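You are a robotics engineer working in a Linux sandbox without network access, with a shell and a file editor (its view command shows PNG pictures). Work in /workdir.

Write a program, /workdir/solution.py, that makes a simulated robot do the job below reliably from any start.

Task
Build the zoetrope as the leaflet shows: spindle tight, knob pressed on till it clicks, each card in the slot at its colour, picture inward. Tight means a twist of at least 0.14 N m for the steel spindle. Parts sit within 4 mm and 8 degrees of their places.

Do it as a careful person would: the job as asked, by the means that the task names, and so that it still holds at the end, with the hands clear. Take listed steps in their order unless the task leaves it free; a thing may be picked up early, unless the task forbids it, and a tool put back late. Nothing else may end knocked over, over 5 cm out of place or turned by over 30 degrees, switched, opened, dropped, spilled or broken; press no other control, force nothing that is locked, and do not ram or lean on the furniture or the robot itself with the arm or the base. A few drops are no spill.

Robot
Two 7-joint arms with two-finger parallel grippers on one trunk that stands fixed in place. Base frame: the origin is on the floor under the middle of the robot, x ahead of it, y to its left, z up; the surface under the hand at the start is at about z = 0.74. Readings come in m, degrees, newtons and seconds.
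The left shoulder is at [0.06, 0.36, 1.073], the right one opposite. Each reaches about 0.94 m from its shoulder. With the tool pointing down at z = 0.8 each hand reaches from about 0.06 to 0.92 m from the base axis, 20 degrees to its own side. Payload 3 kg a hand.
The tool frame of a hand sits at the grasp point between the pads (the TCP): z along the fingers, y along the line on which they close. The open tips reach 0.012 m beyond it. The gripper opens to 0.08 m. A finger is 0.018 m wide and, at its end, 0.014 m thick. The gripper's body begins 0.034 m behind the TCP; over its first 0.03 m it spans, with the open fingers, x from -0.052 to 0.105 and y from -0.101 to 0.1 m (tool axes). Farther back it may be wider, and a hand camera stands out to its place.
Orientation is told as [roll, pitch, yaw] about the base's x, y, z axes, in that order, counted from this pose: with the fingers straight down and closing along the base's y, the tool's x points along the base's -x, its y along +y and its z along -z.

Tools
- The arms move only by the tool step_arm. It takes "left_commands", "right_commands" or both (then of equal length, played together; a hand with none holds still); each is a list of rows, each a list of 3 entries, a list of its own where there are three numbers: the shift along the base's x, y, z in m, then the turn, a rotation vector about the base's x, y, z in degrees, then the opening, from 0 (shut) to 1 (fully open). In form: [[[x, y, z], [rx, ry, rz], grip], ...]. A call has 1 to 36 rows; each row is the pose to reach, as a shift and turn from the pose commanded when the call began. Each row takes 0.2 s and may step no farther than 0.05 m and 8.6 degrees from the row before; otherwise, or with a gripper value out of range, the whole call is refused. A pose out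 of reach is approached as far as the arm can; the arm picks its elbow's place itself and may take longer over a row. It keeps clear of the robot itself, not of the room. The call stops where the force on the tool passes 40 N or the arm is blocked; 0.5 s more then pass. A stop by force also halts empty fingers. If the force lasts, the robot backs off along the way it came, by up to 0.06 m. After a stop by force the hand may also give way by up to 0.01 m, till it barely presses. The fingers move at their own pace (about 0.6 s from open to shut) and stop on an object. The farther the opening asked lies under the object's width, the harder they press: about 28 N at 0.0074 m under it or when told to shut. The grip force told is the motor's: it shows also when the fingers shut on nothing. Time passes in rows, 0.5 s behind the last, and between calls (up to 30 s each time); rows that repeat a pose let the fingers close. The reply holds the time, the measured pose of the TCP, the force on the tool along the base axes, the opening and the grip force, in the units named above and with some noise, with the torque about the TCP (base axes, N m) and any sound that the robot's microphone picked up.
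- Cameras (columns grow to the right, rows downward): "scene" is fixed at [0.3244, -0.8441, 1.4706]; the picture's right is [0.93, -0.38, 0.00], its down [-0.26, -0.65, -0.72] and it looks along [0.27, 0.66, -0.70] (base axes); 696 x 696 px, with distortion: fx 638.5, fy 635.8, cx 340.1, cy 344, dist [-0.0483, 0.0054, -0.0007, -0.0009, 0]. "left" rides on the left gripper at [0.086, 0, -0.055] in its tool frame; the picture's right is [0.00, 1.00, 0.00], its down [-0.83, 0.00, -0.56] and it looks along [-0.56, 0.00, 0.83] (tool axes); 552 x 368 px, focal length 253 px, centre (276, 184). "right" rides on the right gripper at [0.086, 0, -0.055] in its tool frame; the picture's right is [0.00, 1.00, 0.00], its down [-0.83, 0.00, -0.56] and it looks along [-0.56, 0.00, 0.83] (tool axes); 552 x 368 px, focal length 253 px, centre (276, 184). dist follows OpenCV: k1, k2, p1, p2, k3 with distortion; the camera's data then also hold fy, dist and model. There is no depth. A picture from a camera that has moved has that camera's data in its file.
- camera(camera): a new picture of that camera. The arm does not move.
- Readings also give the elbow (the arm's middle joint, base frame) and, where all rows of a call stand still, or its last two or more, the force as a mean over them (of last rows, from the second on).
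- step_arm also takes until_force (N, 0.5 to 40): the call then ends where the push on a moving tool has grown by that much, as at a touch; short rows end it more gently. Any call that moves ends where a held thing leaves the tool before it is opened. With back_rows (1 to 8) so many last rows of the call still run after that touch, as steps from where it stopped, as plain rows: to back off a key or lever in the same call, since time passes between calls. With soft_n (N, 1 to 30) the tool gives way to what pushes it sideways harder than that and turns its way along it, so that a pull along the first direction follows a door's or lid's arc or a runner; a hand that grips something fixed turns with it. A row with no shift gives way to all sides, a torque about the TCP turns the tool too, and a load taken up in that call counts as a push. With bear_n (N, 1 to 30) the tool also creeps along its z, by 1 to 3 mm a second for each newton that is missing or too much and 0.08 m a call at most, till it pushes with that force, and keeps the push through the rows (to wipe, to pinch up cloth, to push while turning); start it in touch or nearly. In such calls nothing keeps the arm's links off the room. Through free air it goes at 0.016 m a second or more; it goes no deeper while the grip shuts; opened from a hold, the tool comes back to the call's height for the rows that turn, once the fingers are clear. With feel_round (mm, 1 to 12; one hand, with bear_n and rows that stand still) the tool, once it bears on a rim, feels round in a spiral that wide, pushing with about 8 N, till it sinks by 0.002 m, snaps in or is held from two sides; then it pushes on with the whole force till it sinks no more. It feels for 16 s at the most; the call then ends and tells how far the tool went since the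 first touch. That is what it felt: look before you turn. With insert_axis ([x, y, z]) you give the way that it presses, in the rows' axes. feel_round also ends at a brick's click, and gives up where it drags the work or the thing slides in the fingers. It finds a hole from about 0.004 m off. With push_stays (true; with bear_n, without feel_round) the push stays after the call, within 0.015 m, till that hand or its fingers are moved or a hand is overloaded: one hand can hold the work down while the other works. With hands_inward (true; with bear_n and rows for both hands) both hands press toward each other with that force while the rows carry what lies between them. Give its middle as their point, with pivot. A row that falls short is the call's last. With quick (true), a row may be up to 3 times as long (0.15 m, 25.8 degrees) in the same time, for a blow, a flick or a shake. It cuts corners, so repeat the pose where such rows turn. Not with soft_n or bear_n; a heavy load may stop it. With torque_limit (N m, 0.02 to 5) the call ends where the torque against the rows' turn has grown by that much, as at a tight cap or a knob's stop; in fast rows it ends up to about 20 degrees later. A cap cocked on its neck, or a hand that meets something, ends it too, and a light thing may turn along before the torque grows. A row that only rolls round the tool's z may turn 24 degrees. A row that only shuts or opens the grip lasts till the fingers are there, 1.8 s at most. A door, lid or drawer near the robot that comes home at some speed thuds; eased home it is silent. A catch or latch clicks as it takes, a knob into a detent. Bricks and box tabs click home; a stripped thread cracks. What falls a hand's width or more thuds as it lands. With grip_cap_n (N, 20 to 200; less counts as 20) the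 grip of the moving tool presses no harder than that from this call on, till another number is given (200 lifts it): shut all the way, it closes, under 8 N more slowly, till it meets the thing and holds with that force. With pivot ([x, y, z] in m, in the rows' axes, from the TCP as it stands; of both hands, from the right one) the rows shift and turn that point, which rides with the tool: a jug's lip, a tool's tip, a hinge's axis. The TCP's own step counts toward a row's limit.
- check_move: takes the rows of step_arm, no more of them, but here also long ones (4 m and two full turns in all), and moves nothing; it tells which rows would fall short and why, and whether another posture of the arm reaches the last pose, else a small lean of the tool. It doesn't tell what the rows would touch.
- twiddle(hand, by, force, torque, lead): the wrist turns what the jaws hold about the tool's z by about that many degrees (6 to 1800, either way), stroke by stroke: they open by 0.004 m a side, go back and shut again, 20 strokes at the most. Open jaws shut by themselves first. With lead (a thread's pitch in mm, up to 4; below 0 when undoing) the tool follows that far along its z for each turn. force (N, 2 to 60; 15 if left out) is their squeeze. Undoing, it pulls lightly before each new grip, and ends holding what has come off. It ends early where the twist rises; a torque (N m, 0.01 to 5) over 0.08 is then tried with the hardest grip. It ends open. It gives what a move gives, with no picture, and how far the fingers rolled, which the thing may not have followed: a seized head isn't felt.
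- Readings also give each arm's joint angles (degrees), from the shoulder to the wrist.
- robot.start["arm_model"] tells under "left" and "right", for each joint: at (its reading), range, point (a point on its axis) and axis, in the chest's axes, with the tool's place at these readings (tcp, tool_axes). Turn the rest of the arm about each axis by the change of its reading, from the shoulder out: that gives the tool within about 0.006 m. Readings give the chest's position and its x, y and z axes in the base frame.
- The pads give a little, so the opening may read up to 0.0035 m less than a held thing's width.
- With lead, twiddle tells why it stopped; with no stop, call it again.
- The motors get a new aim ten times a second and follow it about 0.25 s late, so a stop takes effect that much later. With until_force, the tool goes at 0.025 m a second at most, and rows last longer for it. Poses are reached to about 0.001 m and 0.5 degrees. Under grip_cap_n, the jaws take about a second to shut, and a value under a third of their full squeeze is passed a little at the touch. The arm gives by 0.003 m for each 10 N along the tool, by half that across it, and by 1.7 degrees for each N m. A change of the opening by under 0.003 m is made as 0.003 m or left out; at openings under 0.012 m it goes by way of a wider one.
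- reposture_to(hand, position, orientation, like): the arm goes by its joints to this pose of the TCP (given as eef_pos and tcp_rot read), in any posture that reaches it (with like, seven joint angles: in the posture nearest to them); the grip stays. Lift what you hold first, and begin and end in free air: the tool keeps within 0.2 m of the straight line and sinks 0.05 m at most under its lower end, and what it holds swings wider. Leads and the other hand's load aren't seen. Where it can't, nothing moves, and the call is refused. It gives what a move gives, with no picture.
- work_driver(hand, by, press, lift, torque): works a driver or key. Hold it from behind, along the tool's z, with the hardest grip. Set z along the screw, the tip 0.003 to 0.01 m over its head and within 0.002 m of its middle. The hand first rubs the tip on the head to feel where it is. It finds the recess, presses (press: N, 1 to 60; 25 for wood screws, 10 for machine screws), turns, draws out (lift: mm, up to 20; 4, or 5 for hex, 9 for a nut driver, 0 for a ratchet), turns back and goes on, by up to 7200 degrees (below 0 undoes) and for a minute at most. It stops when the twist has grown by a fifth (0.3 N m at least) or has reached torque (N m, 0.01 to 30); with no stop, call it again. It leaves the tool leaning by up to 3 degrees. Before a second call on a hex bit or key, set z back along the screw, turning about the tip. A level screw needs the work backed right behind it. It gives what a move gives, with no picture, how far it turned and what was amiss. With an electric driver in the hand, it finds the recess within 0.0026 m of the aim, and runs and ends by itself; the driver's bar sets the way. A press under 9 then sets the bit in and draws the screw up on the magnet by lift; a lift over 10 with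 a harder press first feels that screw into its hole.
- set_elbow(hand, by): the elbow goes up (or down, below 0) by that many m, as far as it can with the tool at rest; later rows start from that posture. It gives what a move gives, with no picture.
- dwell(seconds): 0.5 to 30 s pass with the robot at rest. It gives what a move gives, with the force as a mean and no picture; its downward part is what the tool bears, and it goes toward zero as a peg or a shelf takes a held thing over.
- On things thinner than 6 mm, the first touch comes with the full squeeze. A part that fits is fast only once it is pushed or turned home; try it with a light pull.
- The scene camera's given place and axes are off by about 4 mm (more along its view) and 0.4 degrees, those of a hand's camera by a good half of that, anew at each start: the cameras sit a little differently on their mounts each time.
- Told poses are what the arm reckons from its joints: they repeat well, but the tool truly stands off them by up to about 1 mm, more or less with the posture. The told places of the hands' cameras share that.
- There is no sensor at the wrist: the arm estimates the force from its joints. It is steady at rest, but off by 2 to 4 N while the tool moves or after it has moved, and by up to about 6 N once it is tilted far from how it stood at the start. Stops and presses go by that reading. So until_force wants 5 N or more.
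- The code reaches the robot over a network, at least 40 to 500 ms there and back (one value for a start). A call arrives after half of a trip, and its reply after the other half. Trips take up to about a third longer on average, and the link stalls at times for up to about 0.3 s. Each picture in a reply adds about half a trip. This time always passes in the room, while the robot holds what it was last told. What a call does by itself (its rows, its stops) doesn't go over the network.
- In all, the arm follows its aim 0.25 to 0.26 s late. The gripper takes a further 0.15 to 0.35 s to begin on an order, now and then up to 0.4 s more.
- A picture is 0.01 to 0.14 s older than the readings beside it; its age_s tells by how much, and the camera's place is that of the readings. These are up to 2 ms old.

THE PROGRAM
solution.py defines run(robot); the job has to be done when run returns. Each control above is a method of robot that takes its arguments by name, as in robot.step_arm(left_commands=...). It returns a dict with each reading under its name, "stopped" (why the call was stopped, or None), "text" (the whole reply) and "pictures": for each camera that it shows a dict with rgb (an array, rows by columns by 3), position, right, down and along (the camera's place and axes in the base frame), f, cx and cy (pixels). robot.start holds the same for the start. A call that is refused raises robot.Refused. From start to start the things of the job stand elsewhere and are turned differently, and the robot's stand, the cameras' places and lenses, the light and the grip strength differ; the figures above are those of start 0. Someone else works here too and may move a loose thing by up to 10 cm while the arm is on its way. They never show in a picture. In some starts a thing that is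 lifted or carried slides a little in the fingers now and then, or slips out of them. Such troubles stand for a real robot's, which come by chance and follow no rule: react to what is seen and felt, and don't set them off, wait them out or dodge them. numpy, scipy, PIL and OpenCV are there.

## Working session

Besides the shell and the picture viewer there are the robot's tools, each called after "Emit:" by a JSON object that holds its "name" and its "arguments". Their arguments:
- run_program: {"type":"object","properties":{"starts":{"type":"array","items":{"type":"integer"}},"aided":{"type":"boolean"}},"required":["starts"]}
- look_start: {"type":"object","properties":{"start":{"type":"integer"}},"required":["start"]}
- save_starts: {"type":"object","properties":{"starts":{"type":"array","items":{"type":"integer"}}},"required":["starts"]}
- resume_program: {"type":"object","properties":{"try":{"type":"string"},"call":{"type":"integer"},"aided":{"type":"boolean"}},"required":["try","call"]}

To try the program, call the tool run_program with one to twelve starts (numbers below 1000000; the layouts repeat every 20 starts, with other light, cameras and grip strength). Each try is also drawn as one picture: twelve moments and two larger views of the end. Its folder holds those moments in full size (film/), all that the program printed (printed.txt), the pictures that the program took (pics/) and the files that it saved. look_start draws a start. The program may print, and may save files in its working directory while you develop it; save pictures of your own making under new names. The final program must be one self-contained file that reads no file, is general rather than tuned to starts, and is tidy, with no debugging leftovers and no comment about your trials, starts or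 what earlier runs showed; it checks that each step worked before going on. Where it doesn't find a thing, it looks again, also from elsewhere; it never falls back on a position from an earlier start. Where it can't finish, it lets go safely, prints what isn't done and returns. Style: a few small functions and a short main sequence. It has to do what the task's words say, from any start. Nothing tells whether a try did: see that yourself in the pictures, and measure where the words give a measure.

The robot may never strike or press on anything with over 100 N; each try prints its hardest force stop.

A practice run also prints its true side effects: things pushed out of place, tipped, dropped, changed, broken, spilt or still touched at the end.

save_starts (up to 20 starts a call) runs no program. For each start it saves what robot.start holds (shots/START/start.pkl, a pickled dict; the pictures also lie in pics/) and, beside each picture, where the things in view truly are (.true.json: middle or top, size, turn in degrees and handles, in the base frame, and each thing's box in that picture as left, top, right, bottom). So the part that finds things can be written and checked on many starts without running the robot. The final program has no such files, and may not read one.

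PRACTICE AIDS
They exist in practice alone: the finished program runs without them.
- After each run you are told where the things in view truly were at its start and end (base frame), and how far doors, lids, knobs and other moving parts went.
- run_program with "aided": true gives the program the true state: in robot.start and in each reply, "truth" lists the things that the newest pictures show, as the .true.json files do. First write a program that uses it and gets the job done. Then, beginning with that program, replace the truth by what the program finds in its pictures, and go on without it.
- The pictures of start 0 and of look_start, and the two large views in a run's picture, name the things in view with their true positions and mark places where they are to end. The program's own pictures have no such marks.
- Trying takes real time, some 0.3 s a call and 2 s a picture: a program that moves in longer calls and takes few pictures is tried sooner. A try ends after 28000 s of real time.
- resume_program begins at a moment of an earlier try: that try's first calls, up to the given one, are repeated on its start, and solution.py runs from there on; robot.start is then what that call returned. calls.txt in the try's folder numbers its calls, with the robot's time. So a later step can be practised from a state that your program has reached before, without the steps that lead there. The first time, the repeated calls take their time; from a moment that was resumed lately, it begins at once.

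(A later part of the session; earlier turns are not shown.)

```bash
cd /workdir; cat sol/65_fallen.py sol/70_steps.py sol/90_main.py
```

```text
SHOVES = [(180, 60, 0.806), (0, -47, 0.812)]  # a hand at the dish's rim: its yaw from the push, pitch and height


def look_for_card(bench, colour, place, span):
    """The best find of a fallen card about a place, in three pictures taken toward the work."""
    arm = bench.use(bench.left if place[1] > bench.foot.pos[1] - 0.03 else bench.right)
    easy, arm.gap = arm.easy_yaw(place), 0.0
    yaw = easy + np.clip(wrapped(heading(bench.foot.pos - place) - easy), -105, 105)
    views = [arm.look_at(place, yaw + side, 10, 0.31) for side in (-50, 0, 50)]
    hiding = [card.at(CARD.sway) for card in bench.upright_cards()]
    return spot_fallen([view.without(hiding) for view in views], place, span, colour, bench.dish)


def find_card(bench, colour):
    """Find a fallen card where it is expected, or else search the table, the nearest parts first."""
    known = [(bench.fallen.pop(colour), 0.06)] if colour in bench.fallen else []
    near = known[0][0] if known else np.r_[bench.foot.pos[:2] + [0, 0.11], BOARD]
    places = sorted([near, *area((0.42, 0.7), (-0.3, 0.6), BOARD, 0.27)], key=lambda place: apart(place, near))
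    for place, span in known + [(place, 0.15) for place in places]:
        card = look_for_card(bench, colour, place, span)
        if card.score > 0.7 * SURE[FALLEN] and apart(card.pos, place) > 0.04:
            card = look_for_card(bench, colour, card.pos, 0.03)
        if card.score > SURE[FALLEN]:
            bench.fallen[colour] = card.pos
            return card
    raise Blocked("the card is not to be found")


def find_edge(bench):
    """Measure the table's left edge at the end of the lane."""
    arm = bench.use(bench.left)
    views = [arm.look_at(np.array([LANE, y, TABLE]), 0, 20, 0.31) for y in (0.58, 0.72)]
    shifts = np.arange(0.48, 0.88, 0.002)[:, None] * [0, 1, 0]
    edge = ranked(scan(Part(TABLE_EDGE, [LANE, 0, TABLE], turned(yaw)), views, shifts) for yaw in range(-12, 13, 2))[0]
    if edge.score < SURE[TABLE_EDGE]:
        raise Mishap("the table's edge is not to be seen")
    bench.edge = fit(edge, views, [0, 0.002, 0, 0, 0, 2])


def surroundings(bench, card, *but):
    """Points on what stands near a fallen card, with the leaflet as a slope behind it."""
    leaflet = area((0, 0.12), (-0.4, 0.6), 0, 0.01) @ [[1, 0, 1.5], [0, 1, 0], [0, 0, 0]]
    cloud = np.vstack([bench.obstacles(*but)[::2], leaflet + [max(0.8, card.pos[0] + 0.04), 0, TABLE]])
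    return cloud[apart(cloud, card.pos) < 0.45]


def workable(arm, cloud, places, angles, gap):
    """Whether the arm reaches all of some poses with its hand clear of the points."""
    return all(0.015 < arm.spare(pos, ang) < 0.5 and abs(ang[0] - arm.easy_yaw(pos)) < 162
               and clearance(cloud, pos, ang, gap) > 0.003 for pos, ang in zip(places, np.resize(angles, (99, 3))))


def card_end(card, way):
    """A fallen card with its origin in the end that points one way."""
    rot = card.rot if card.axis @ way > 0 else card.rot * [1, -1, -1]
    return Part(CARD, card.pos + 0.042 * rot[:, 2], rot)


def take_card(bench, card):
    """Take a card by its faces if an end stands up free or juts over the table's edge. Tells whether it did."""
    end, ways = card_end(card, UP), []
    if end.axis[2] > 0.85:
        cloud, approach = surroundings(bench, card), np.outer([0, 0.025, 0.05], end.axis)
        ways = [(arm, grip) for arm in bench.arms for grip in grips(arm, end)
                if workable(arm, cloud, grip.pos + approach, grip.ang, grip.gap)]
    elif bench.edge:
        outward = bench.edge.rot[:, 1]
        end = card_end(card, outward)
        if end.axis @ outward > 0.94 and (end.pos - bench.edge.pos) @ outward > 0.023:
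            end = Part(CARD, [*end.pos[:2], TABLE + 0.001], turned(heading(end.axis), 90))
            ways = [(bench.left, grip) for grip in grips(bench.left, end) if grip.ang[2] < 0]
    for arm, grip in ways[:1]:
        bench.use(arm).go(grip.pos + 0.05 * end.axis, grip.ang, grip.gap, over=0.96)
        grasp(arm, end, grip, lift=0.1)
    return bool(ways)


def slides(bench, card):
    """Shifts and turns that bring a lying card on: along the lane and endwise over the table's edge, or to the lane."""
    if card.pos[0] < LANE + 0.06:
        if not bench.edge:
            find_edge(bench)
        outward = bench.edge.rot[:, 1]
        shift = (bench.edge.pos - 0.013 * outward - card.pos) * [1, 1, 0]
        turn = wrapped(2 * (heading(outward) - heading(card.axis))) / 2
        if abs(turn) > 15 + 450 * np.linalg.norm(shift):  # it turns with the fingers only while it slides
            shift = -0.1 * outward
        length = min(np.linalg.norm(shift), 0.22)
        yield length * unit(shift), np.clip(turn, -450 * length, 450 * length)
    merit = lambda shift: (0.5 * min(abs((card.pos + shift - bench.foot.pos)[1]), 0.16)
                           - abs(card.pos[0] + shift[0] - LANE) - 0.1 * np.linalg.norm(shift))
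    shifts = [length * turned(way)[:, 0] for way in range(0, 360, 15) for length in np.arange(0.04, 0.23, 0.03)]
    yield from ((shift, 0) for shift in sorted(shifts, key=merit)[::-1] if merit(shift) > merit(0 * UP) + 0.01)


def way_is_free(cloud, card, shift, turn):
    """Whether nothing new comes to stand out over a card as it slides."""
    def over(share, margin):
        x, y, z = ((cloud - card.pos - share * shift) @ turned(share * turn) @ card.rot).T
        return (abs(x * np.sign(card.rot[2, 0]) - 0.015) < 0.012) & (abs(y) < 0.018 + margin) & (abs(z) < 0.042 + margin)

    return not any((over(share, 0.002) & ~over(0, 0.01)).any() for share in np.linspace(0.1, 1, 10))


def presses(bench, card, cloud):
    """The poses at which a hand's shut fingers can bear on the lowest parts of a card, the plainest first."""
    spots = card.at(np.outer([0, -0.028, 0.028], UP))
    for pitch in (0, -14, 40):
        for spot in spots[spots[:, 2] < spots[:, 2].min() + 0.003]:
            for arm in sorted(bench.arms, key=lambda arm: apart(arm.shoulder, spot)):
                for side in sorted(range(-150, 151, 15), key=abs):
                    ang = np.array([arm.easy_yaw(spot) + side, pitch, 0])
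                    pos = spot - frame(*ang) @ [-0.009 * np.sign(pitch), 0, 0.012]
                    if workable(arm, cloud, pos + np.outer([0, 0.025, 0.05, 0.1], UP), ang, 0.0):
                        yield arm, pos, ang


def drag(arm, pos, ang, shift, turn):
    """Bear lightly on a card with the shut fingers and draw it along."""
    arm.go(pos + 0.02 * UP, ang, 0.0, over=0.94)
    if not arm.move(pos - 0.008 * UP, step=0.001, until_force=5):
        raise Mishap("the fingers find no card")
    arm.plan(arm.pos - 0.003 * UP, step=0.001).move(arm.pos - 0.003 * UP + shift, ang + [turn, 0, 0], step=0.007, turn=4)
    arm.plan(arm.pos + 0.02 * UP, step=0.01).free([*arm.pos[:2], 0.94])


def slide_card(bench, card, colour):
    """Slide a lying card one stretch toward the table's edge. Tells whether there was a way."""
    cloud, shares = surroundings(bench, card), np.linspace(1, 0, 10)[:, None]
    starts = list(presses(bench, card, cloud)) if abs(card.axis[2]) < 0.45 and card.pos[2] < 0.78 else []
    for shift, turn in slides(bench, card) if starts else []:
        for arm, pos, ang in starts if way_is_free(cloud, card, shift, turn) else []:
            if workable(arm, cloud, np.r_[pos + shares * shift, [pos + shift + 0.04 * UP]],
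                        ang + np.r_[shares, [[1]]] * [turn, 0, 0], 0.0):
                bench.fallen[colour] = card.pos + shift
                drag(bench.use(arm), pos, ang, shift, turn)
                return True
    return False


def shove_work(bench, card):
    """Push the work away from a card beside it, with the open fingers on the dish's rim. Tells whether it could."""
    foot = bench.foot.pos
    cloud = np.vstack([surroundings(bench, card, FOOT, DISH), card.at(FALLEN.edges[:, :3])])
    others, sides = cloud[apart(cloud, foot) > 0.11], sorted(range(-75, 76, 15), key=abs)
    for limit, side, arm, (yaw, pitch, height) in product((0.01, 0.045), sides, bench.arms, SHOVES):
        push = turned(heading(foot - card.pos) + side)[:, 0]
        goal, start = foot + 0.06 * push, np.r_[(foot - 0.115 * push)[:2], height]
        ahead, ang = others[(others - foot) @ push > 0], (wrapped(heading(push) + yaw, arm.easy_yaw(start)), pitch, 0)
        if (bench.remoteness(goal) < limit and (apart(ahead, goal) > np.where(ahead[:, 2] > 0.79, 0.12, 0.072)).all()
                and workable(arm, cloud, start + np.outer([0, 0.04, 0.08], UP), ang, 0.06)
                and workable(arm, others, start + np.outer([0.04, 0.08], push), ang, 0.06)):
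            bench.use(arm).go(start, ang, 0.06, over=0.98)
            arm.touch(start + 0.078 * push, 20)
            arm.plan(arm.pos - 0.02 * push, step=0.01).free(arm.pos - 0.02 * push + 0.17 * UP)
            return True
    return False


def retrieve(bench, colour):
    """Get a fallen card into a hand. It may be held only by its faces, so one that lies flat is slid to the edge."""
    for _ in range(20):
        if colour not in bench.fallen or apart(bench.fallen[colour], bench.foot.pos) < 0.3:
            find_base(bench)
        card = find_card(bench, colour)
        if take_card(bench, card):
            del bench.fallen[colour]
            return
        beside = 0.06 < apart(card.pos, bench.foot.pos) < 0.17 and card.pos[2] < 0.795
        if not slide_card(bench, card, colour) and not (beside and shove_work(bench, card)):
            break
    raise Blocked("the fallen card is not to be got at")


def place_foot(bench):
    """Draw the foot nearer if it stands too far for the hands to work all round it."""
    arm = bench.use(bench.right)
    if not holder(bench):
        if bench.remoteness(bench.foot.pos) < 0:
            return
        find_base(bench)
        pick(bench, arm, bench.foot, [])
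    cloud, places = bench.obstacles(FOOT)[::3], area((0.5, 0.74), (-0.15, 0.16), TABLE, 0.01)
    room = [min(np.min(apart(cloud, place) - 0.065 - (cloud[:, 2] > 0.8) * 0.05), 0.04)
            - max(bench.remoteness(place) + 0.03, 0) - 0.05 * apart(place, bench.foot.pos) for place in places]
    carry(arm, places[np.argmax(room)] + 0.015 * UP, arm.ang[0], over=0.83)
    arm.touch(arm.pos - 0.02 * UP, 8)
    bench.foot = Part(FOOT, [*arm.carried().pos[:2], TABLE])
    release(arm, 0.07, 0.07)


def over_base(bench, arm, height, yaw):
    """Carry the held part over the spindle's place, and measure both there. Returns that place."""
    carry(arm, bench.foot.pos * [1, 1, 0] + height * UP, yaw)
    view = arm.look()
    regard(arm, view)
    return watch_base(bench, view)


def stroke(arm, middle):
    """Turn the gripped spindle clockwise through the wrist's range, bearing down on it."""
    arm.move(ang=(middle - 155, *arm.ang[1:]), turn=8.3 if abs(arm.ang[1]) > 0.01 else 23, bear_n=12)


def start_spindle(bench, spindle):
    """Set the spindle's stub in the foot and give it a first turn, so that the thread catches."""
    arm = fetch(bench, spindle)
    middle, caught = arm.easy_yaw(bench.foot.pos), SEATS["spindle"] + THREAD
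    axis = over_base(bench, arm, 0.83, middle + 155)
    lower(arm, axis + (caught - 0.003) * UP, middle + 155, caught + 0.0015, 0.006)
    stroke(arm, middle)
    if arm.carried().pos[2] > caught:
        arm.move(ang=(middle + 155, *arm.ang[1:]))
        raise Mishap("the spindle's thread does not catch")
    release(arm, 0.026, 0.05)


def screw_spindle(bench):
    """Screw the spindle down by its shaft, stroke by stroke, till its collar lies on the foot."""
    arm, height = bench.use(bench.nearest()), SEATS["spindle"] + THREAD
    middle, (rise, gap) = arm.easy_yaw(bench.foot.pos), HOLD[SPINDLE]
    for _ in range(12):
        arm.go(bench.foot.pos * [1, 1, 0] + (height + rise) * UP, [arm.ang[0]], gap)
        arm.free(ang=[middle + 155], turn=23)
        view = arm.look()
        axis = watch_base(bench, view)
        spindle = scan(Part(SPINDLE, axis + SEATS["spindle"] * UP), [view], np.arange(-0.001, 0.01, 0.0003)[:, None] * UP)
        before, height = height, fit(spindle, [view], [0, 0, 0.001, 0, 0, 0], reaches=(3, 2)).pos[2]
        arm.free(axis + (height + rise) * UP)
        shut_on(arm, spindle, SPINDLE.width)
        arm.held, start = None, arm.tcp[2]  # it is fast in the foot, not a load to be lifted
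        stroke(arm, middle)
        stalled = before - height < 0.3 * PITCH or start - arm.tcp[2] > 2.2 * PITCH
        arm.jaws(gap)
        if stalled and height < SEATS["spindle"] + 0.0035:
            return arm.free([*arm.pos[:2], 0.92])
    raise Mishap("the spindle does not screw down")


def tighten_spindle(bench):
    """Turn the spindle by its collar, with a grip that slips once it is tight, till three strokes bear that out."""
    arm = bench.use(bench.right)
    arm.go(bench.foot.pos * [1, 1, 0] + 0.9 * UP, [arm.easy_yaw(bench.foot.pos) + 100], 0.048)
    collar, cloud = watch_base(bench, arm.look()) + 0.7915 * UP, bench.obstacles(FOOT, SPINDLE)
    room = lambda yaw: min(0.01, *[clearance(cloud, collar, (yaw - turn, 55), 0.048) for turn in (0, 20, 45)])
    yaw = max(arm.easy_yaw(collar) + np.arange(135, 60, -15), key=room)
    back = collar - 0.05 * frame(yaw, 55)[:, 2]
    arm.go(back, (yaw, 55), over=0.9)
    twists = []
    tight = lambda: len(twists) > 2 and np.mean(twists[-3:]) > 0.17
    while len(twists) < 9 and not tight():
        arm.free(collar, (yaw, 55), step=0.012)
        arm.jaws(0.0, grip_cap_n=min(24 + 4 * len(twists), 40))
        if not 0.024 < arm.width < 0.031:
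            break
        arm.plan(collar - 0.007 * UP, step=0.002).move(ang=(yaw - 45, 55), turn=4, hold=2)
        loaded = arm.torque[2]
        arm.move(gap=0.048, hold=2)
        twists.append(loaded - arm.torque[2])
    arm.jaws(0.048, grip_cap_n=200)
    arm.plan(arm.pos - 0.05 * arm.axes[:, 2], step=0.015).free([*arm.pos[:2] - 0.05 * arm.axes[:2, 2], 0.92])
    if not tight():
        raise Mishap("the spindle does not feel tight")


def fit_ring(bench, ring):
    """Thread the ring on the spindle and let it go just over the collar."""
    arm = fetch(bench, ring)
    yaw = heading(bench.foot.pos - arm.shoulder)
    axis = over_base(bench, arm, 0.87, yaw)
    lower(arm, axis + (SPINDLE_TIP - 0.031 - arm.held.pos[2]) * UP, yaw, SPINDLE_TIP + 0.005, 0.01)
    release(arm, 0.04, 0.06)


def fit_dish(bench):
    """Thread the dish on the spindle, its first slot to the rack. It hides the foot, so it has to be felt to rest."""
    if holder(bench):
        find_base(bench)
    arm = fetch(bench, DISH)
    turn = wrapped(arm.ang[0] + FEED - heading(arm.carried().rot[:, 0]) - arm.easy_yaw(bench.foot.pos))
    yaw = arm.easy_yaw(bench.foot.pos) + np.clip(turn, -160, 160)
    carry(arm, bench.foot.pos * [1, 1, 0] + 0.86 * UP, yaw)
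    regard(arm)
    if not lower(arm, bench.foot.pos * [1, 1, 0] + (SEATS["dish"] - 0.006) * UP, yaw, SPINDLE_TIP, 0.01):
        raise Mishap("the dish finds no spindle")
    release(arm, 0.05, 0.09)


def fit_knob(bench, knob):
    """Set the knob on the spindle's tip, as far as it goes lightly."""
    arm = fetch(bench, knob)
    yaw = heading(bench.foot.pos - arm.shoulder)
    axis = over_base(bench, arm, 0.885, yaw)
    lower(arm, axis + SEATS["knob"] * UP, yaw, SPINDLE_TIP + 0.009, 0.003)
    release(arm, 0.04, 0.06)


def press_knob(bench):
    """Press on the knob with the shut fingers till it clicks."""
    arm = bench.use(bench.nearest())
    arm.go(bench.foot.pos * [1, 1, 0] + 0.91 * UP, [heading(bench.foot.pos - arm.shoulder)], 0.0)
    home = watch_base(bench, arm.look()) + (SEATS["knob"] + 0.009 + 0.012) * UP
    arm.free(home + 0.008 * UP)
    for depth in np.arange(0.002, 0.021, 0.002):
        if not arm.clicked and arm.force[2] < 31:
            arm.move(home - depth * UP, step=0.0015, hold=2)
    arm.free([*arm.pos[:2], 0.91], gap=0.04)
    if not arm.clicked:
        raise Mishap("the knob does not click")


def unrack(bench, colour):
    """Take a card from the rack, after a look at its face, so that the wrist is at ease there and at its slot."""
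    arm, index = bench.use(bench.left), bench.cards[colour]
    place, slot = racked(bench.rack, index), slot_of(bench.dish, colour)
    turn = heading(slot.rot[:, 0]) - heading(place.rot[:, 0])
    strain = lambda yaw: max(abs(yaw - arm.easy_yaw(place.pos)), abs(wrapped(yaw + turn - arm.easy_yaw(slot.pos))))
    choice = np.argmin([strain(grip.ang[0]) for grip in grips(arm, place)])
    grip = grips(arm, place)[choice]
    arm.go(grip.pos + 0.05 * UP - 0.055 * place.rot[:, 0], grip.ang, grip.gap)
    view = arm.look()
    rack = follow(bench.rack, [view], 0.01)
    place = racked(rack, index)
    card = follow(place, [view], 0.004)
    if rack.score < SURE[RACK] or card.score < SURE[CARD] or colour not in name_cards({0: card}, [view], [*bench.cards]):
        del bench.cards[colour]
        raise Mishap(f"the {colour} card is no longer where it was")
    bench.rack, place.pos[:2] = rack, (place.pos + card.at(-0.075 * UP))[:2] / 2
    grip = grips(arm, place)[choice]
    if picture(card, view) < PICTURE:
        arm.free(arm.pos + 0.11 * place.rot[:, 0])
        if picture(card, arm.look()) > picture(card, view):
            place.rot = place.rot @ turned(180)
    grasp(arm, place, grip, lift=0.03)
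    if scan(rack, [arm.look()], grid(0.003, 0.001)).score < 0.5 * rack.score:
        arm.touch(grip.pos + 0.001 * UP, 15)
        release(arm, grip.gap, 0.05)
        raise Mishap(f"the {colour} card sticks in the rack")
    del bench.cards[colour]
    return arm


def fetch_card(bench, colour):
    """Get a card into a hand by its top end, from the rack or from where it has fallen. Returns that arm."""
    if not holder(bench):
        if colour not in bench.cards:
            survey_cards(bench)
        if colour in bench.cards:
            return unrack(bench, colour)
        retrieve(bench, colour)
    for _ in range(3):
        arm = holder(bench)
        if arm:
            show_card(bench, arm)
            if arm.held.axis[2] < 0:
                return bench.use(arm)
            hand_over(bench, arm)
    raise Mishap("the card does not come the right way up")


def fit_card(bench, colour):
    """Stand a card in the slot at its colour, and turn the dish by it till the next slot faces the rack."""
    arm = fetch_card(bench, colour)
    yaw_at = lambda slot: wrapped(heading(slot.rot[:, 0]) - 90 * np.sign(arm.held.rot[1, 0]), arm.easy_yaw(slot.pos))
    slot = slot_of(bench.dish, colour)
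    carry(arm, slot.pos + 0.035 * UP, yaw_at(slot), over=0.98)
    axis = watch_base(bench, arm.look())
    slot = slot_of(bench.dish, colour)
    lower(arm, slot.pos, yaw_at(slot), SEATS["card"] + 0.013, 0.004)
    turn = wrapped(FEED + 30 - heading(slot.rot[:, 0]))
    if 0 < turn < 70 and colour != list(COLOURS)[-1] and arm.ang[0] + turn < arm.easy_yaw(slot.pos) + 160:
        arm.circle(axis, turn)
        bench.dish = Part(DISH, bench.dish.pos, turned(turn) @ bench.dish.rot)
    release(arm, 0.016, 0.04)


def looks_over(bench, height):
    """Pictures from right over the work, from up to three sides."""
    arm = bench.nearest()
    turn = 60 * np.sign(arm.easy_yaw(bench.foot.pos) - arm.ang[0])
    for yaw in arm.ang[0] + turn * np.arange(3):
        bench.use(arm).go(bench.foot.pos * [1, 1, 0] + height * UP, [yaw], over=max(height - 0.025, min(arm.pos[2], 0.92)))
        yield arm.look()


def check_small(bench, shape):
    """Make sure that the spindle, ring or knob sits on the work's axis."""
    heights = np.arange(-0.001, 0.002 if shape is RING else 0.011, 0.001)
    shifts = np.vstack([grid(0.001, 0.001) + height * UP for height in heights])
    for view in looks_over(bench, SEATS[shape.name] + 0.085):
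        if not see_base(bench, view):
            find_base(bench)
        elif scan(Part(shape, [*bench.foot.pos[:2], SEATS[shape.name]]), [view], shifts, 1.0).score > 0.4:
            del bench.guesses[shape]
            return
    raise Mishap(f"the {shape.name} is not in its place")


def check_dish(bench):
    for view in looks_over(bench, 0.91):
        dish = spot_dish([view], bench.foot.pos + grid(0.02, 0.004), SEATS["dish"])
        if dish.score > SURE[DISH] and apart(dish.pos, bench.foot.pos) < 0.004:
            return remember(bench, dish)
    raise Mishap("the dish is not in its place")


def check_card(bench, colour):
    """Make sure that a card stands in its slot, its picture inward."""
    for view in looks_over(bench, 0.945):
        if not see_base(bench, view):
            find_base(bench)
            continue
        slot = slot_of(bench.dish, colour)
        leans = [Part(CARD, slot.at([0.084 * np.sin(np.radians(lean)), 0, 0]), slot.rot @ turned(0, lean))
                 for lean in range(-7, 8)]
        card = ranked(scan(card, [view], grid(0.001, 0.001), 1.0) for card in leans)[0]
        if card.score > SURE[CARD] and picture(card, view) > PICTURE:
            return
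    raise Mishap(f"the {colour} card is not in its slot")


def recover(bench):
    """After a mishap, take the hands up into free air; one without a load opens first."""
    holder(bench)
    for arm in bench.arms:
        if arm.pos[2] < 0.9:
            if not arm.held and arm.gap < 0.015:
                arm.jaws(arm.width + 0.015, grip_cap_n=200)
            arm.plan(arm.pos + 0.02 * UP, step=0.01).free([*arm.pos[:2], 0.94])
        arm.unwind(60)


def succeeds(bench, name, action, *args):
    """Do something; after a mishap, tell of it and take the hands up."""
    try:
        action(bench, *args)
        return True
    except (Mishap, bench.robot.Refused) as mishap:
        print(f"{name}: {mishap}")
    with suppress(Mishap, bench.robot.Refused):
        recover(bench)
    return False


def attempt(bench, name, step, check=None, *args):
    """Do a step, starting it anew till it has worked. Tells whether it is done."""
    try:
        for _ in range(6):
            done = succeeds(bench, name, step, *args)
            if check and not holder(bench):
                done = succeeds(bench, name, check, *args)
            if done:
                bench.built.append(name)
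                return True
    except Blocked as reason:
        print(f"{name}: {reason}")
    succeeds(bench, name, put_down)
    return False


def run(robot):
    bench = Bench(robot)
    steps = [("survey", survey), ("foot", place_foot),
             ("right camera", calibrate, None, bench.right), ("left camera", calibrate, None, bench.left),
             ("spindle", start_spindle, check_small, SPINDLE), ("screwing", screw_spindle),
             ("tightening", tighten_spindle), ("ring", fit_ring, check_small, RING), ("dish", fit_dish, check_dish),
             ("knob", fit_knob, check_small, KNOB), ("click", press_knob)]
    cards = [(colour, fit_card, check_card, colour) for colour in COLOURS]
    if all(attempt(bench, *step) for step in steps):
        for card in 3 * cards:  # a fallen card may come free only once others are out of the way
            if card[0] not in bench.built:
                attempt(bench, *card)
    for arm in bench.arms:
        succeeds(bench, "parking", lambda _: arm.park())
    missing = [name for name, *_ in steps + cards if name not in bench.built]
    print("Not done: " + ", ".join(missing) if missing else "The zoetrope is built.")
```

```bash
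cd /workdir; cat dev/mk3.sh dev/hook1.py dev/x6.py dev/ed.py dev/off.py; sed -n 1,25p dev/t20.py; ls runs | tail -30
```

```text
#!/bin/bash
# mk3.sh [extra.py...] : solution = sol/* + hook + extras
cd /workdir; cat sol/*.py dev/hook1.py "$@" > solution.py; python -m py_compile solution.py


# ---- dev hook
import os, sys, pickle, time, traceback
np.set_printoptions(precision=4,suppress=True,linewidth=250)
LOG=open('log.txt','a') if os.path.exists('printed.txt') else sys.stdout
def log(*a): print(*a,file=LOG,flush=True)
class Dev: truth=None; n=0; calls=0; t=0; known={}
class Spy:
    def __init__(s,robot): s._r=robot; s.start=robot.start; s.Refused=robot.Refused; Dev.truth=robot.start.get('truth'); Dev.last=robot.start
    def __getattr__(s,name):
        f=getattr(s._r,name)
        def g(**k):
            r=f(**k); Dev.calls+=1
            if r.get('truth'): Dev.truth=r['truth']
            if 'left_eef_pos' in r:
                Dev.last=r; Dev.t=r['t']
                ex=[l[:200] for l in r['text'].split('\n') if not l.startswith(('left','right','chest','t:','stops so','stopped','truth'))]
                if ex and any(ex): log('      text',Dev.calls,ex,r.get('heard'))
                for kk in r:
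                    if 'out of reach' in kk:
                        h=kk.split()[0]; log('      REACH',Dev.calls,h,r[kk][:230],r[h+'_eef_pos'],r[h+'_tcp_rot'],r[h+'_joint angles'])
                for h in ('left','right'):
                    a=getattr(getattr(Dev,'bench',None),h,None)
                    if a is not None and a.held and r.get('truth'):
                        ax=frame(*r[h+'_tcp_rot'][::-1]); tcp=np.array(r[h+'_eef_pos'])
                        c=[t for t in r['truth'] if t['name'].split()[-1]==a.held.shape.name]
                        if c:
                            t=min(c,key=lambda t:np.linalg.norm(t['centre']-tcp)); rel=(t['centre']-tcp)@ax; o=Dev.known.get(h)
                            if 'release' not in [f.name for f in traceback.extract_stack()[-8:]] and o and o[0]==t['name'] and o[2]==Dev.calls-1 and np.linalg.norm(rel-o[1])>.002: log('      SLIDE',Dev.calls,t['name'][:8],((rel-o[1])*1000).round(1),'tilt',t['tilt'],'z',tcp[2],traceback.extract_stack()[-4].name,traceback.extract_stack()[-5].name)
                            Dev.known[h]=(t['name'],rel,Dev.calls)
                if name=='reposture_to': log('      swing',Dev.calls,k['hand'][0],np.round(k['position'],2),np.round(r[k['hand']+'_joint angles']).astype(int),traceback.extract_stack()[-4].name)
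                fr=[f.name for f in traceback.extract_stack()]
                if any(v in fr for v in VERBOSE):
                    h='left' if 'left_commands' in k else 'right'; tr={t['name'].split()[-1]:t for t in Dev.truth or []}
                    log('      .',Dev.calls,fr[-4:-2][0],h[0],r[h+'_eef_pos'],r[h+'_tcp_rot'],'w',r[h+'_width'],'F',r[h+'_contact_force'],'T',r[h+'_ft_torque'][2],[tr[n]['yaw'] for n in ('foot','spindle') if n in tr])
                if r['stopped'] and "row's line" not in r['stopped']: log('      STOP',Dev.calls,r['stopped'][:200])
            if name=='camera':
                c=k['camera']; d=dict(r['pictures'][c]); a=getattr(Dev.bench,c)
                d.update(read={k:v for k,v in Dev.last.items() if k not in('pictures','text','arm_model','truth')},truth=Dev.truth,cam=c,mount=a.mount,shifts=a.shifts[:12],held=a.held and (a.held.shape.name,a.held.pos,a.held.rot),call=Dev.calls)
                tag=sys._getframe(2).f_code.co_name; tag=sys._getframe(3).f_code.co_name if tag=='look_at' else tag
                pickle.dump(d,open(f'p{Dev.n:03d}_{c}_{tag}.pkl','wb')); Dev.n+=1
            return r
        return g
TO={'foot':-.017,'spindle':-.021,'dish':-.015,'card':.042}
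def terr(p):
    if p is None: return 'None'
    s=f'{p.shape.name} {p.pos} s{p.score:.2f}'
    c=[t for t in Dev.truth or [] if p.shape.name in t['name'].split()[-1:]]
    if c:
        o=p.pos-TO.get(p.shape.name,0)*p.axis; t=min(c,key=lambda t:np.linalg.norm(t['centre']-o)); s+=f" err{((o-t['centre'])*1000).round(1)} tilt{t['tilt']}"
    return s
def wrap(name,after):
    f=globals()[name]
    def g(*a,**k):
        r=f(*a,**k)
        try: log('  ',f'#{Dev.calls} p{Dev.n-1}',name,after(r,*a))
        except Exception: log(traceback.format_exc())
        return r
    globals()[name]=g
wrap('survey_parts',lambda r,b,*a:'\n      '.join([terr(b.foot),terr(b.dish)]+[terr(g[0])+' '+str([round(float(p.score),2) for p in g[1:]]) for g in b.guesses.values() if g]))
wrap('survey_cards',lambda r,b,*a:' '.join(f'{n[:3]}{c}' for n,c in b.cards.items())+f' rack {b.rack.pos} {b.rack.score:.2f}')
wrap('calibrate',lambda r,b,a:f'{terr(b.foot)} {(a.mount[:3]*1000).round(1)} {np.degrees(a.mount[3:]).round(2)}')
wrap('inspect',lambda r,*a:terr(r[0]))
wrap('shut_on',lambda r,a,p,w:f'{terr(p)} w{a.width} ang{a.ang.round()} held{(a.held.pos*1000).round(1)}')
wrap('watch_base',lambda r,b,v:terr(b.dish if 'dish' in b.built else b.foot))
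wrap('lower',lambda r,a,g,*x:f'{terr(a.carried())} above{(a.carried().pos[2]-g[2])*1000:.1f} F{a.force}')
_regard=regard
def regard(arm,view=None):
    if arm.held.shape is CARD: return
    h=arm.held; e=terr(arm.carried()); _regard(arm,view)
    log('  ',f'#{Dev.calls} p{Dev.n-1} regard',e[e.find('err'):],'->',terr(arm.carried()),f'{arm.looks.score:.2f}','d',((arm.held.pos-h.pos)*1000).round(1),'pitch',round(upright(arm,0)[1],1))
_attempt=attempt
_lower=lower
def lower(arm,goal,*a):
    try: return _lower(arm,goal,*a)
    except Mishap:
        if arm.held: log('   lower failed',terr(arm.carried()),goal,arm.force,arm.joints)
        raise
def attempt(bench,name,*a):
    if name in bench.built: return True
    Dev.bench=bench; log(f'== {name} #{Dev.calls} t{Dev.t} real{time.time()-Dev.t0:.0f}'); save_state(bench,name)
    r=_attempt(bench,name,*a)
    if name==STOP_AFTER: raise SystemExit
    return r
def print(*a,file=None,**k):
    import builtins
    if file is None: builtins.print(*a); log('!!',f'#{Dev.calls}',*a)
    else: builtins.print(*a,file=file,**k)
FALLEN.name='fallen'; TABLE_EDGE.name='edge'
SH={s.name:s for s in (FOOT,SPINDLE,RING,KNOB,DISH,CARD,RACK,FALLEN,TABLE_EDGE)}
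class Pk(pickle.Pickler):
    def persistent_id(s,o):
        if isinstance(o,Spy): return ('robot',)
        if isinstance(o,(Turned,Dish,Card,Rack,Polygon)): return ('shape',o.name)
        if isinstance(o,type) and o.__name__ in ('Part','Arm','Bench','Grip'): return ('cls',o.__name__)
class Up(pickle.Unpickler):
    def persistent_load(s,p): return Dev.robot if p[0]=='robot' else SH[p[1]] if p[0]=='shape' else globals()[p[1]]
def save_state(b,name):
    for a in b.arms: a.reply={k:v for k,v in a.reply.items() if k not in('pictures','arm_model')}
    with open(f'state_{Dev.calls}.st','wb') as f: Pk(f).dump(b)
def T(n): return next((t for t in Dev.truth if t['name'].startswith(n) or t['name'].endswith(n)),None)
def st(a,tag): log(tag,a.side[0],'t',Dev.t,a.tcp,np.array(a.reply[a.side+'_tcp_rot']),'w',a.width,'F',a.force)
def tc(n): t=T(n); return t and (t['centre'],t['yaw'],t['tilt'])
STOP_AFTER=RESUME=None
VERBOSE=[]
wrap('show_card',lambda r,b,a:terr(a.carried())+str(a.held.pos))
_sp=picture
def picture(card,view):
    r=_sp(card,view); log('   pic',sys._getframe(1).f_code.co_name,terr(card),round(r)); return r
def fal(c,colour):
    t=T(colour+' zoe'); return f'{c.pos} s{c.score:.2f} h{heading(c.axis):.0f} az{c.axis[2]:.2f} nz{c.rot[2,0]:.2f}'+(f" err{((c.pos-t['centre'])*1000).round(1)} tilt{t['tilt']}" if t else '')
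wrap('look_for_card',lambda r,b,c,p,s:f'{np.round(p[:2],2)} {s} '+fal(r,c))
wrap('find_edge',lambda r,b:f'{b.edge.pos} {heading(b.edge.rot[:,0]):.1f} s{b.edge.score:.2f}')
wrap('drag',lambda r,a,p,g,s,t:f'{a.side} {p} {g.round()} {s} {t:.0f}')
wrap('shove_work',lambda r,b,c:str(r))
wrap('picture_way',lambda r,c,v:f'{r} s{c.score:.2f}')
wrap('tighten_spindle',lambda r,b:str([tc('spindle'),tc('foot')]))
_run=run
def run(robot):
    Dev.t0=time.time()
    Dev.robot=Spy(robot)
    global RESUME
    Dev.start=int(os.getcwd().split('start')[-1]) if 'start' in os.getcwd() else -1
    if robot.start['t']>0 and not RESUME:
        import glob
        for d in sorted(glob.glob(f'/workdir/runs/*_start{Dev.start}'))[::-1]:
            if os.path.exists(d+'/calls.txt') and not RESUME:
                for l in open(d+'/calls.txt'):
                    w=l.split()
                    if len(w)>2 and w[0].isdigit() and abs(float(w[1])-robot.start['t'])<.35 and os.path.exists(f'{d}/state_{w[0]}.st'): RESUME=(os.path.basename(d),int(w[0]))
        log('resume',RESUME,robot.start['t'])
    if RESUME:
        b=Up(open('/workdir/runs/%s/state_%d.st'%RESUME,'rb')).load(); Dev.calls=RESUME[1]; Dev.bench=b
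        b.__dict__.setdefault('edge',None); b.__dict__.setdefault('fallen',{}); [setattr(a,'home',np.array([.38,-.38*a.sign,.99])) for a in b.arms]
        for a in b.arms: a.joints=np.array(robot.start[a.side+'_joint angles']) if a.side+'_joint angles' in robot.start else a.joints
        Bench.__new__=lambda c,r:b; Bench.__init__=lambda s,r:None
    try: _run(Dev.robot)
    except SystemExit: pass
    except Exception: log(traceback.format_exc()); raise
    log('end',Dev.t,Dev.calls,time.time()-Dev.t0)

# practice harness: let some cards fall during the carry, then go on as the program does
import random
class Drops(dict):
    def get(s,k,d):
        if k not in s:
            r=random.Random(k); s[k]={c:r.random() for c in r.sample(list(COLOURS),2)}
        return s[k]
DROPS=Drops()
_fetch_card=fetch_card
def fetch_card(b,colour):
    arm=_fetch_card(b,colour); share=DROPS.get(Dev.start,{}).pop(colour,None)
    if share is None: return arm
    slot=slot_of(b.dish,colour); yaw=wrapped(heading(slot.rot[:, 0]) - 90 * np.sign(arm.held.rot[1, 0]), arm.easy_yaw(slot.pos))
    ang=np.array(upright(arm,yaw)); pos=slot.pos+.035*UP-frame(*ang)@arm.held.pos
    arm.plan([*arm.pos[:2],.98]).plan([*pos[:2],.98],ang).plan(pos,hold=1)
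    n=len(arm.queue); k=int(2+share*(n-5))
    arm.queue=[(p,a,g if i<k else .013) for i,(p,a,g) in enumerate(arm.queue)][:k+4]
    arm.play(); arm.held=None; arm.resync(); arm.jaws(0.0); log('DROP',colour,k,n,arm.tcp)
    raise Mishap('test drop')
import re
def sub(f,a,b):
    f='/workdir/'+f; s=open(f).read(); assert s.count(a)==1,(f,a,s.count(a)); open(f,'w').write(s.replace(a,b))
def put(f,name,text):
    """replace top-level def (text may be '' to delete or hold several defs)"""
    f='/workdir/'+f; s=open(f).read()
    m=re.search(r'^def '+name+r'\(.*?(?=^\S|\Z)',s,re.S|re.M); assert m,name
    t=text.strip('\n'); tail='\n' if m.end()==len(s) else '\n\n\n'
    s=s[:m.start()]+(t+tail if t else '')+s[m.end():]; open(f,'w').write(s.rstrip('\n')+'\n')
# offline helpers: exec the solution parts, load pickles as Views
import sys,glob,pickle,os,time,numpy as np,cv2
os.chdir('/workdir')
for _f in sorted(glob.glob('sol/*.py')): exec(compile(open(_f).read(),_f,'exec'))
np.set_printoptions(precision=4,suppress=True,linewidth=200)
class FArm:
    def __init__(s,side): s.side=side; s.shifts=[]; s.mount=np.zeros(6)
ARMS={}
def load(f):
    d=pickle.load(open(f,'rb')); h=d['cam']; key=(os.path.dirname(f).split('_')[-1],h)
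    a=ARMS.setdefault(key,FArm(h)); r=d['read']
    a.tcp=np.array(r[h+'_eef_pos']); a.axes=frame(*r[h+'_tcp_rot'][::-1]); a.width=r[h+'_width']
    if 'mount' in d: a.mount=d['mount']; a.shifts=list(d['shifts'])
    v=View(a,d); v.d=d; v.name=os.path.basename(f)[:-4]; v.rgb=d['rgb']; v.tcp,v.tool=a.tcp,a.axes; return v
def loads(pat):
    vs=[load(f) for f in sorted(glob.glob('runs/'+pat+'.pkl'))]
    for v in vs: v.mount=None
    return vs
def truth(vs,n):
    for v in vs[::-1]:
        for t in v.d['truth'] or []:
            if t['name'].endswith(n) or t['name'].startswith(n+' '): return t
def crop(v,P,pts=None,half=.03,size=300,txt=''):
    c=v.project(np.array(P)); h=half*v.focal/np.linalg.norm(np.array(P)-v.eye); s=size/(2*h)
    M=np.array([[s,0,size/2-s*c[0]],[0,s,size/2-s*c[1]]]); im=cv2.warpAffine(np.ascontiguousarray(v.rgb[...,::-1]),M,(size,size),flags=cv2.INTER_CUBIC)
    if pts is not None:
        for q in v.project(pts): cv2.circle(im,tuple(np.int32(np.round((M@[*q,1])*16)).tolist()),16,(0,255,0),-1,cv2.LINE_AA,4)
    cv2.putText(im,txt or v.name,(3,12),0,.4,(0,255,255),1); return im
def sheet(ims,cols,out):
    H=max(i.shape[0] for i in ims);W=max(i.shape[1] for i in ims); S=np.zeros((H*((len(ims)+cols-1)//cols),W*cols,3),np.uint8)
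    for k,i in enumerate(ims): S[k//cols*H:k//cols*H+i.shape[0],k%cols*W:k%cols*W+i.shape[1]]=i if i.ndim==3 else i[...,None]
    cv2.imwrite('v/'+out+'.png',S)
def cal(s,h):
    vs=loads(f'018_start{s}/p*{h}_cal')
    if vs: fit(Part(FOOT,np.r_[truth(vs,'foot')['centre'][:2],.74]),vs,[.01,.01,0,0,0,0],calibrate=vs[0].arm,reaches=(10,6,4,3,2,2))
SH={s.name:s for s in (FOOT,SPINDLE,RING,KNOB,DISH,CARD)}
def held(v):
    n,p,r=v.d['held']; return Part(SH[n],v.tcp+v.tool@p,v.tool@r)
def get(run,*ns): return [loads(f'{run}/p{n:03d}*')[0] for n in ns]
def show(v,part,half=.03,size=300): return crop(v,part.pos,part.outline(v)[0][::2],half,size,v.name[:24])
exec(open('/workdir/dev/off.py').read())
import re
SHP={s.name:s for s in (FOOT,SPINDLE,RING,KNOB,DISH,CARD,RACK)}
class Up(pickle.Unpickler):
    def persistent_load(s,p): return None if p[0]=='robot' else SHP[p[1]] if p[0]=='shape' else globals()[p[1]]
def state(run,n):
    b=Up(open(f'runs/{run}/state_{n}.st','rb')).load(); b.edge=Part(TABLE_EDGE,[LANE,.65,TABLE]); b.fallen={}; return b
def drag(arm,pos,ang,shift,turn): print('   drag',arm.side,pos.round(3),ang.round(),shift.round(3),round(turn)); global last; last=(shift,turn)
def grasp(arm,end,grip,lift): print('   grasp',arm.side,grip.pos.round(3),np.round(grip.ang))
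Bench.use=lambda s,a:a
Arm.go=lambda s,p,a,*x,**k:print('   go',s.side,p.round(3),np.round(a))
Arm.touch=lambda s,p,*a:print('   touch',p.round(3)); Arm.free=lambda *a,**k:0; Arm.plan=lambda s,*a,**k:s
for run in ('037_start9','038_start19','039_start4'):
    n=None; gone=[]
    for l in open(f'runs/{run}/log.txt'):
        m=re.match(r'== (\w+) #(\d+)',l)
        if m: n=int(m[2]); cur=m[1]
        m=re.match(r'DROP (\w+) .* p (\d+) ',l)
        if not m: continue
        b=state(run,n); colour=m[1]; gone+=[colour]; b.built.append(cur)
        for c in gone+[cur]: b.cards.pop(c,None)
        vs=get(run,*range(int(m[2]),int(m[2])+3)); t=truth(vs,colour+' zoe') or [x for x in vs[-1].d['truth'] if x['name'].startswith(colour)][0]
        d=truth(vs,'dish'); b.dish=Part(DISH,[*d['centre'][:2],.798],turned(d['yaw']+90))
        hid=[c.at(CARD.sway) for c in b.upright_cards()]
        card=spot_fallen([v.without(hid) for v in vs],np.array(t['centre']),.012,colour,b.dish)
031_start10
031_start17
031_start18
031_start19
031_start4
031_start7
031_start9
032_start1
033_start1
034_start0
035_start1
035_start4
035_start9
036_start1
036_start9
037_start9
038_start19
039_start4
040_start9
041_start0
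041_start11
041_start12
041_start13
041_start14
041_start2
041_start3
041_start5
041_start6
041_start8
042_start2
```

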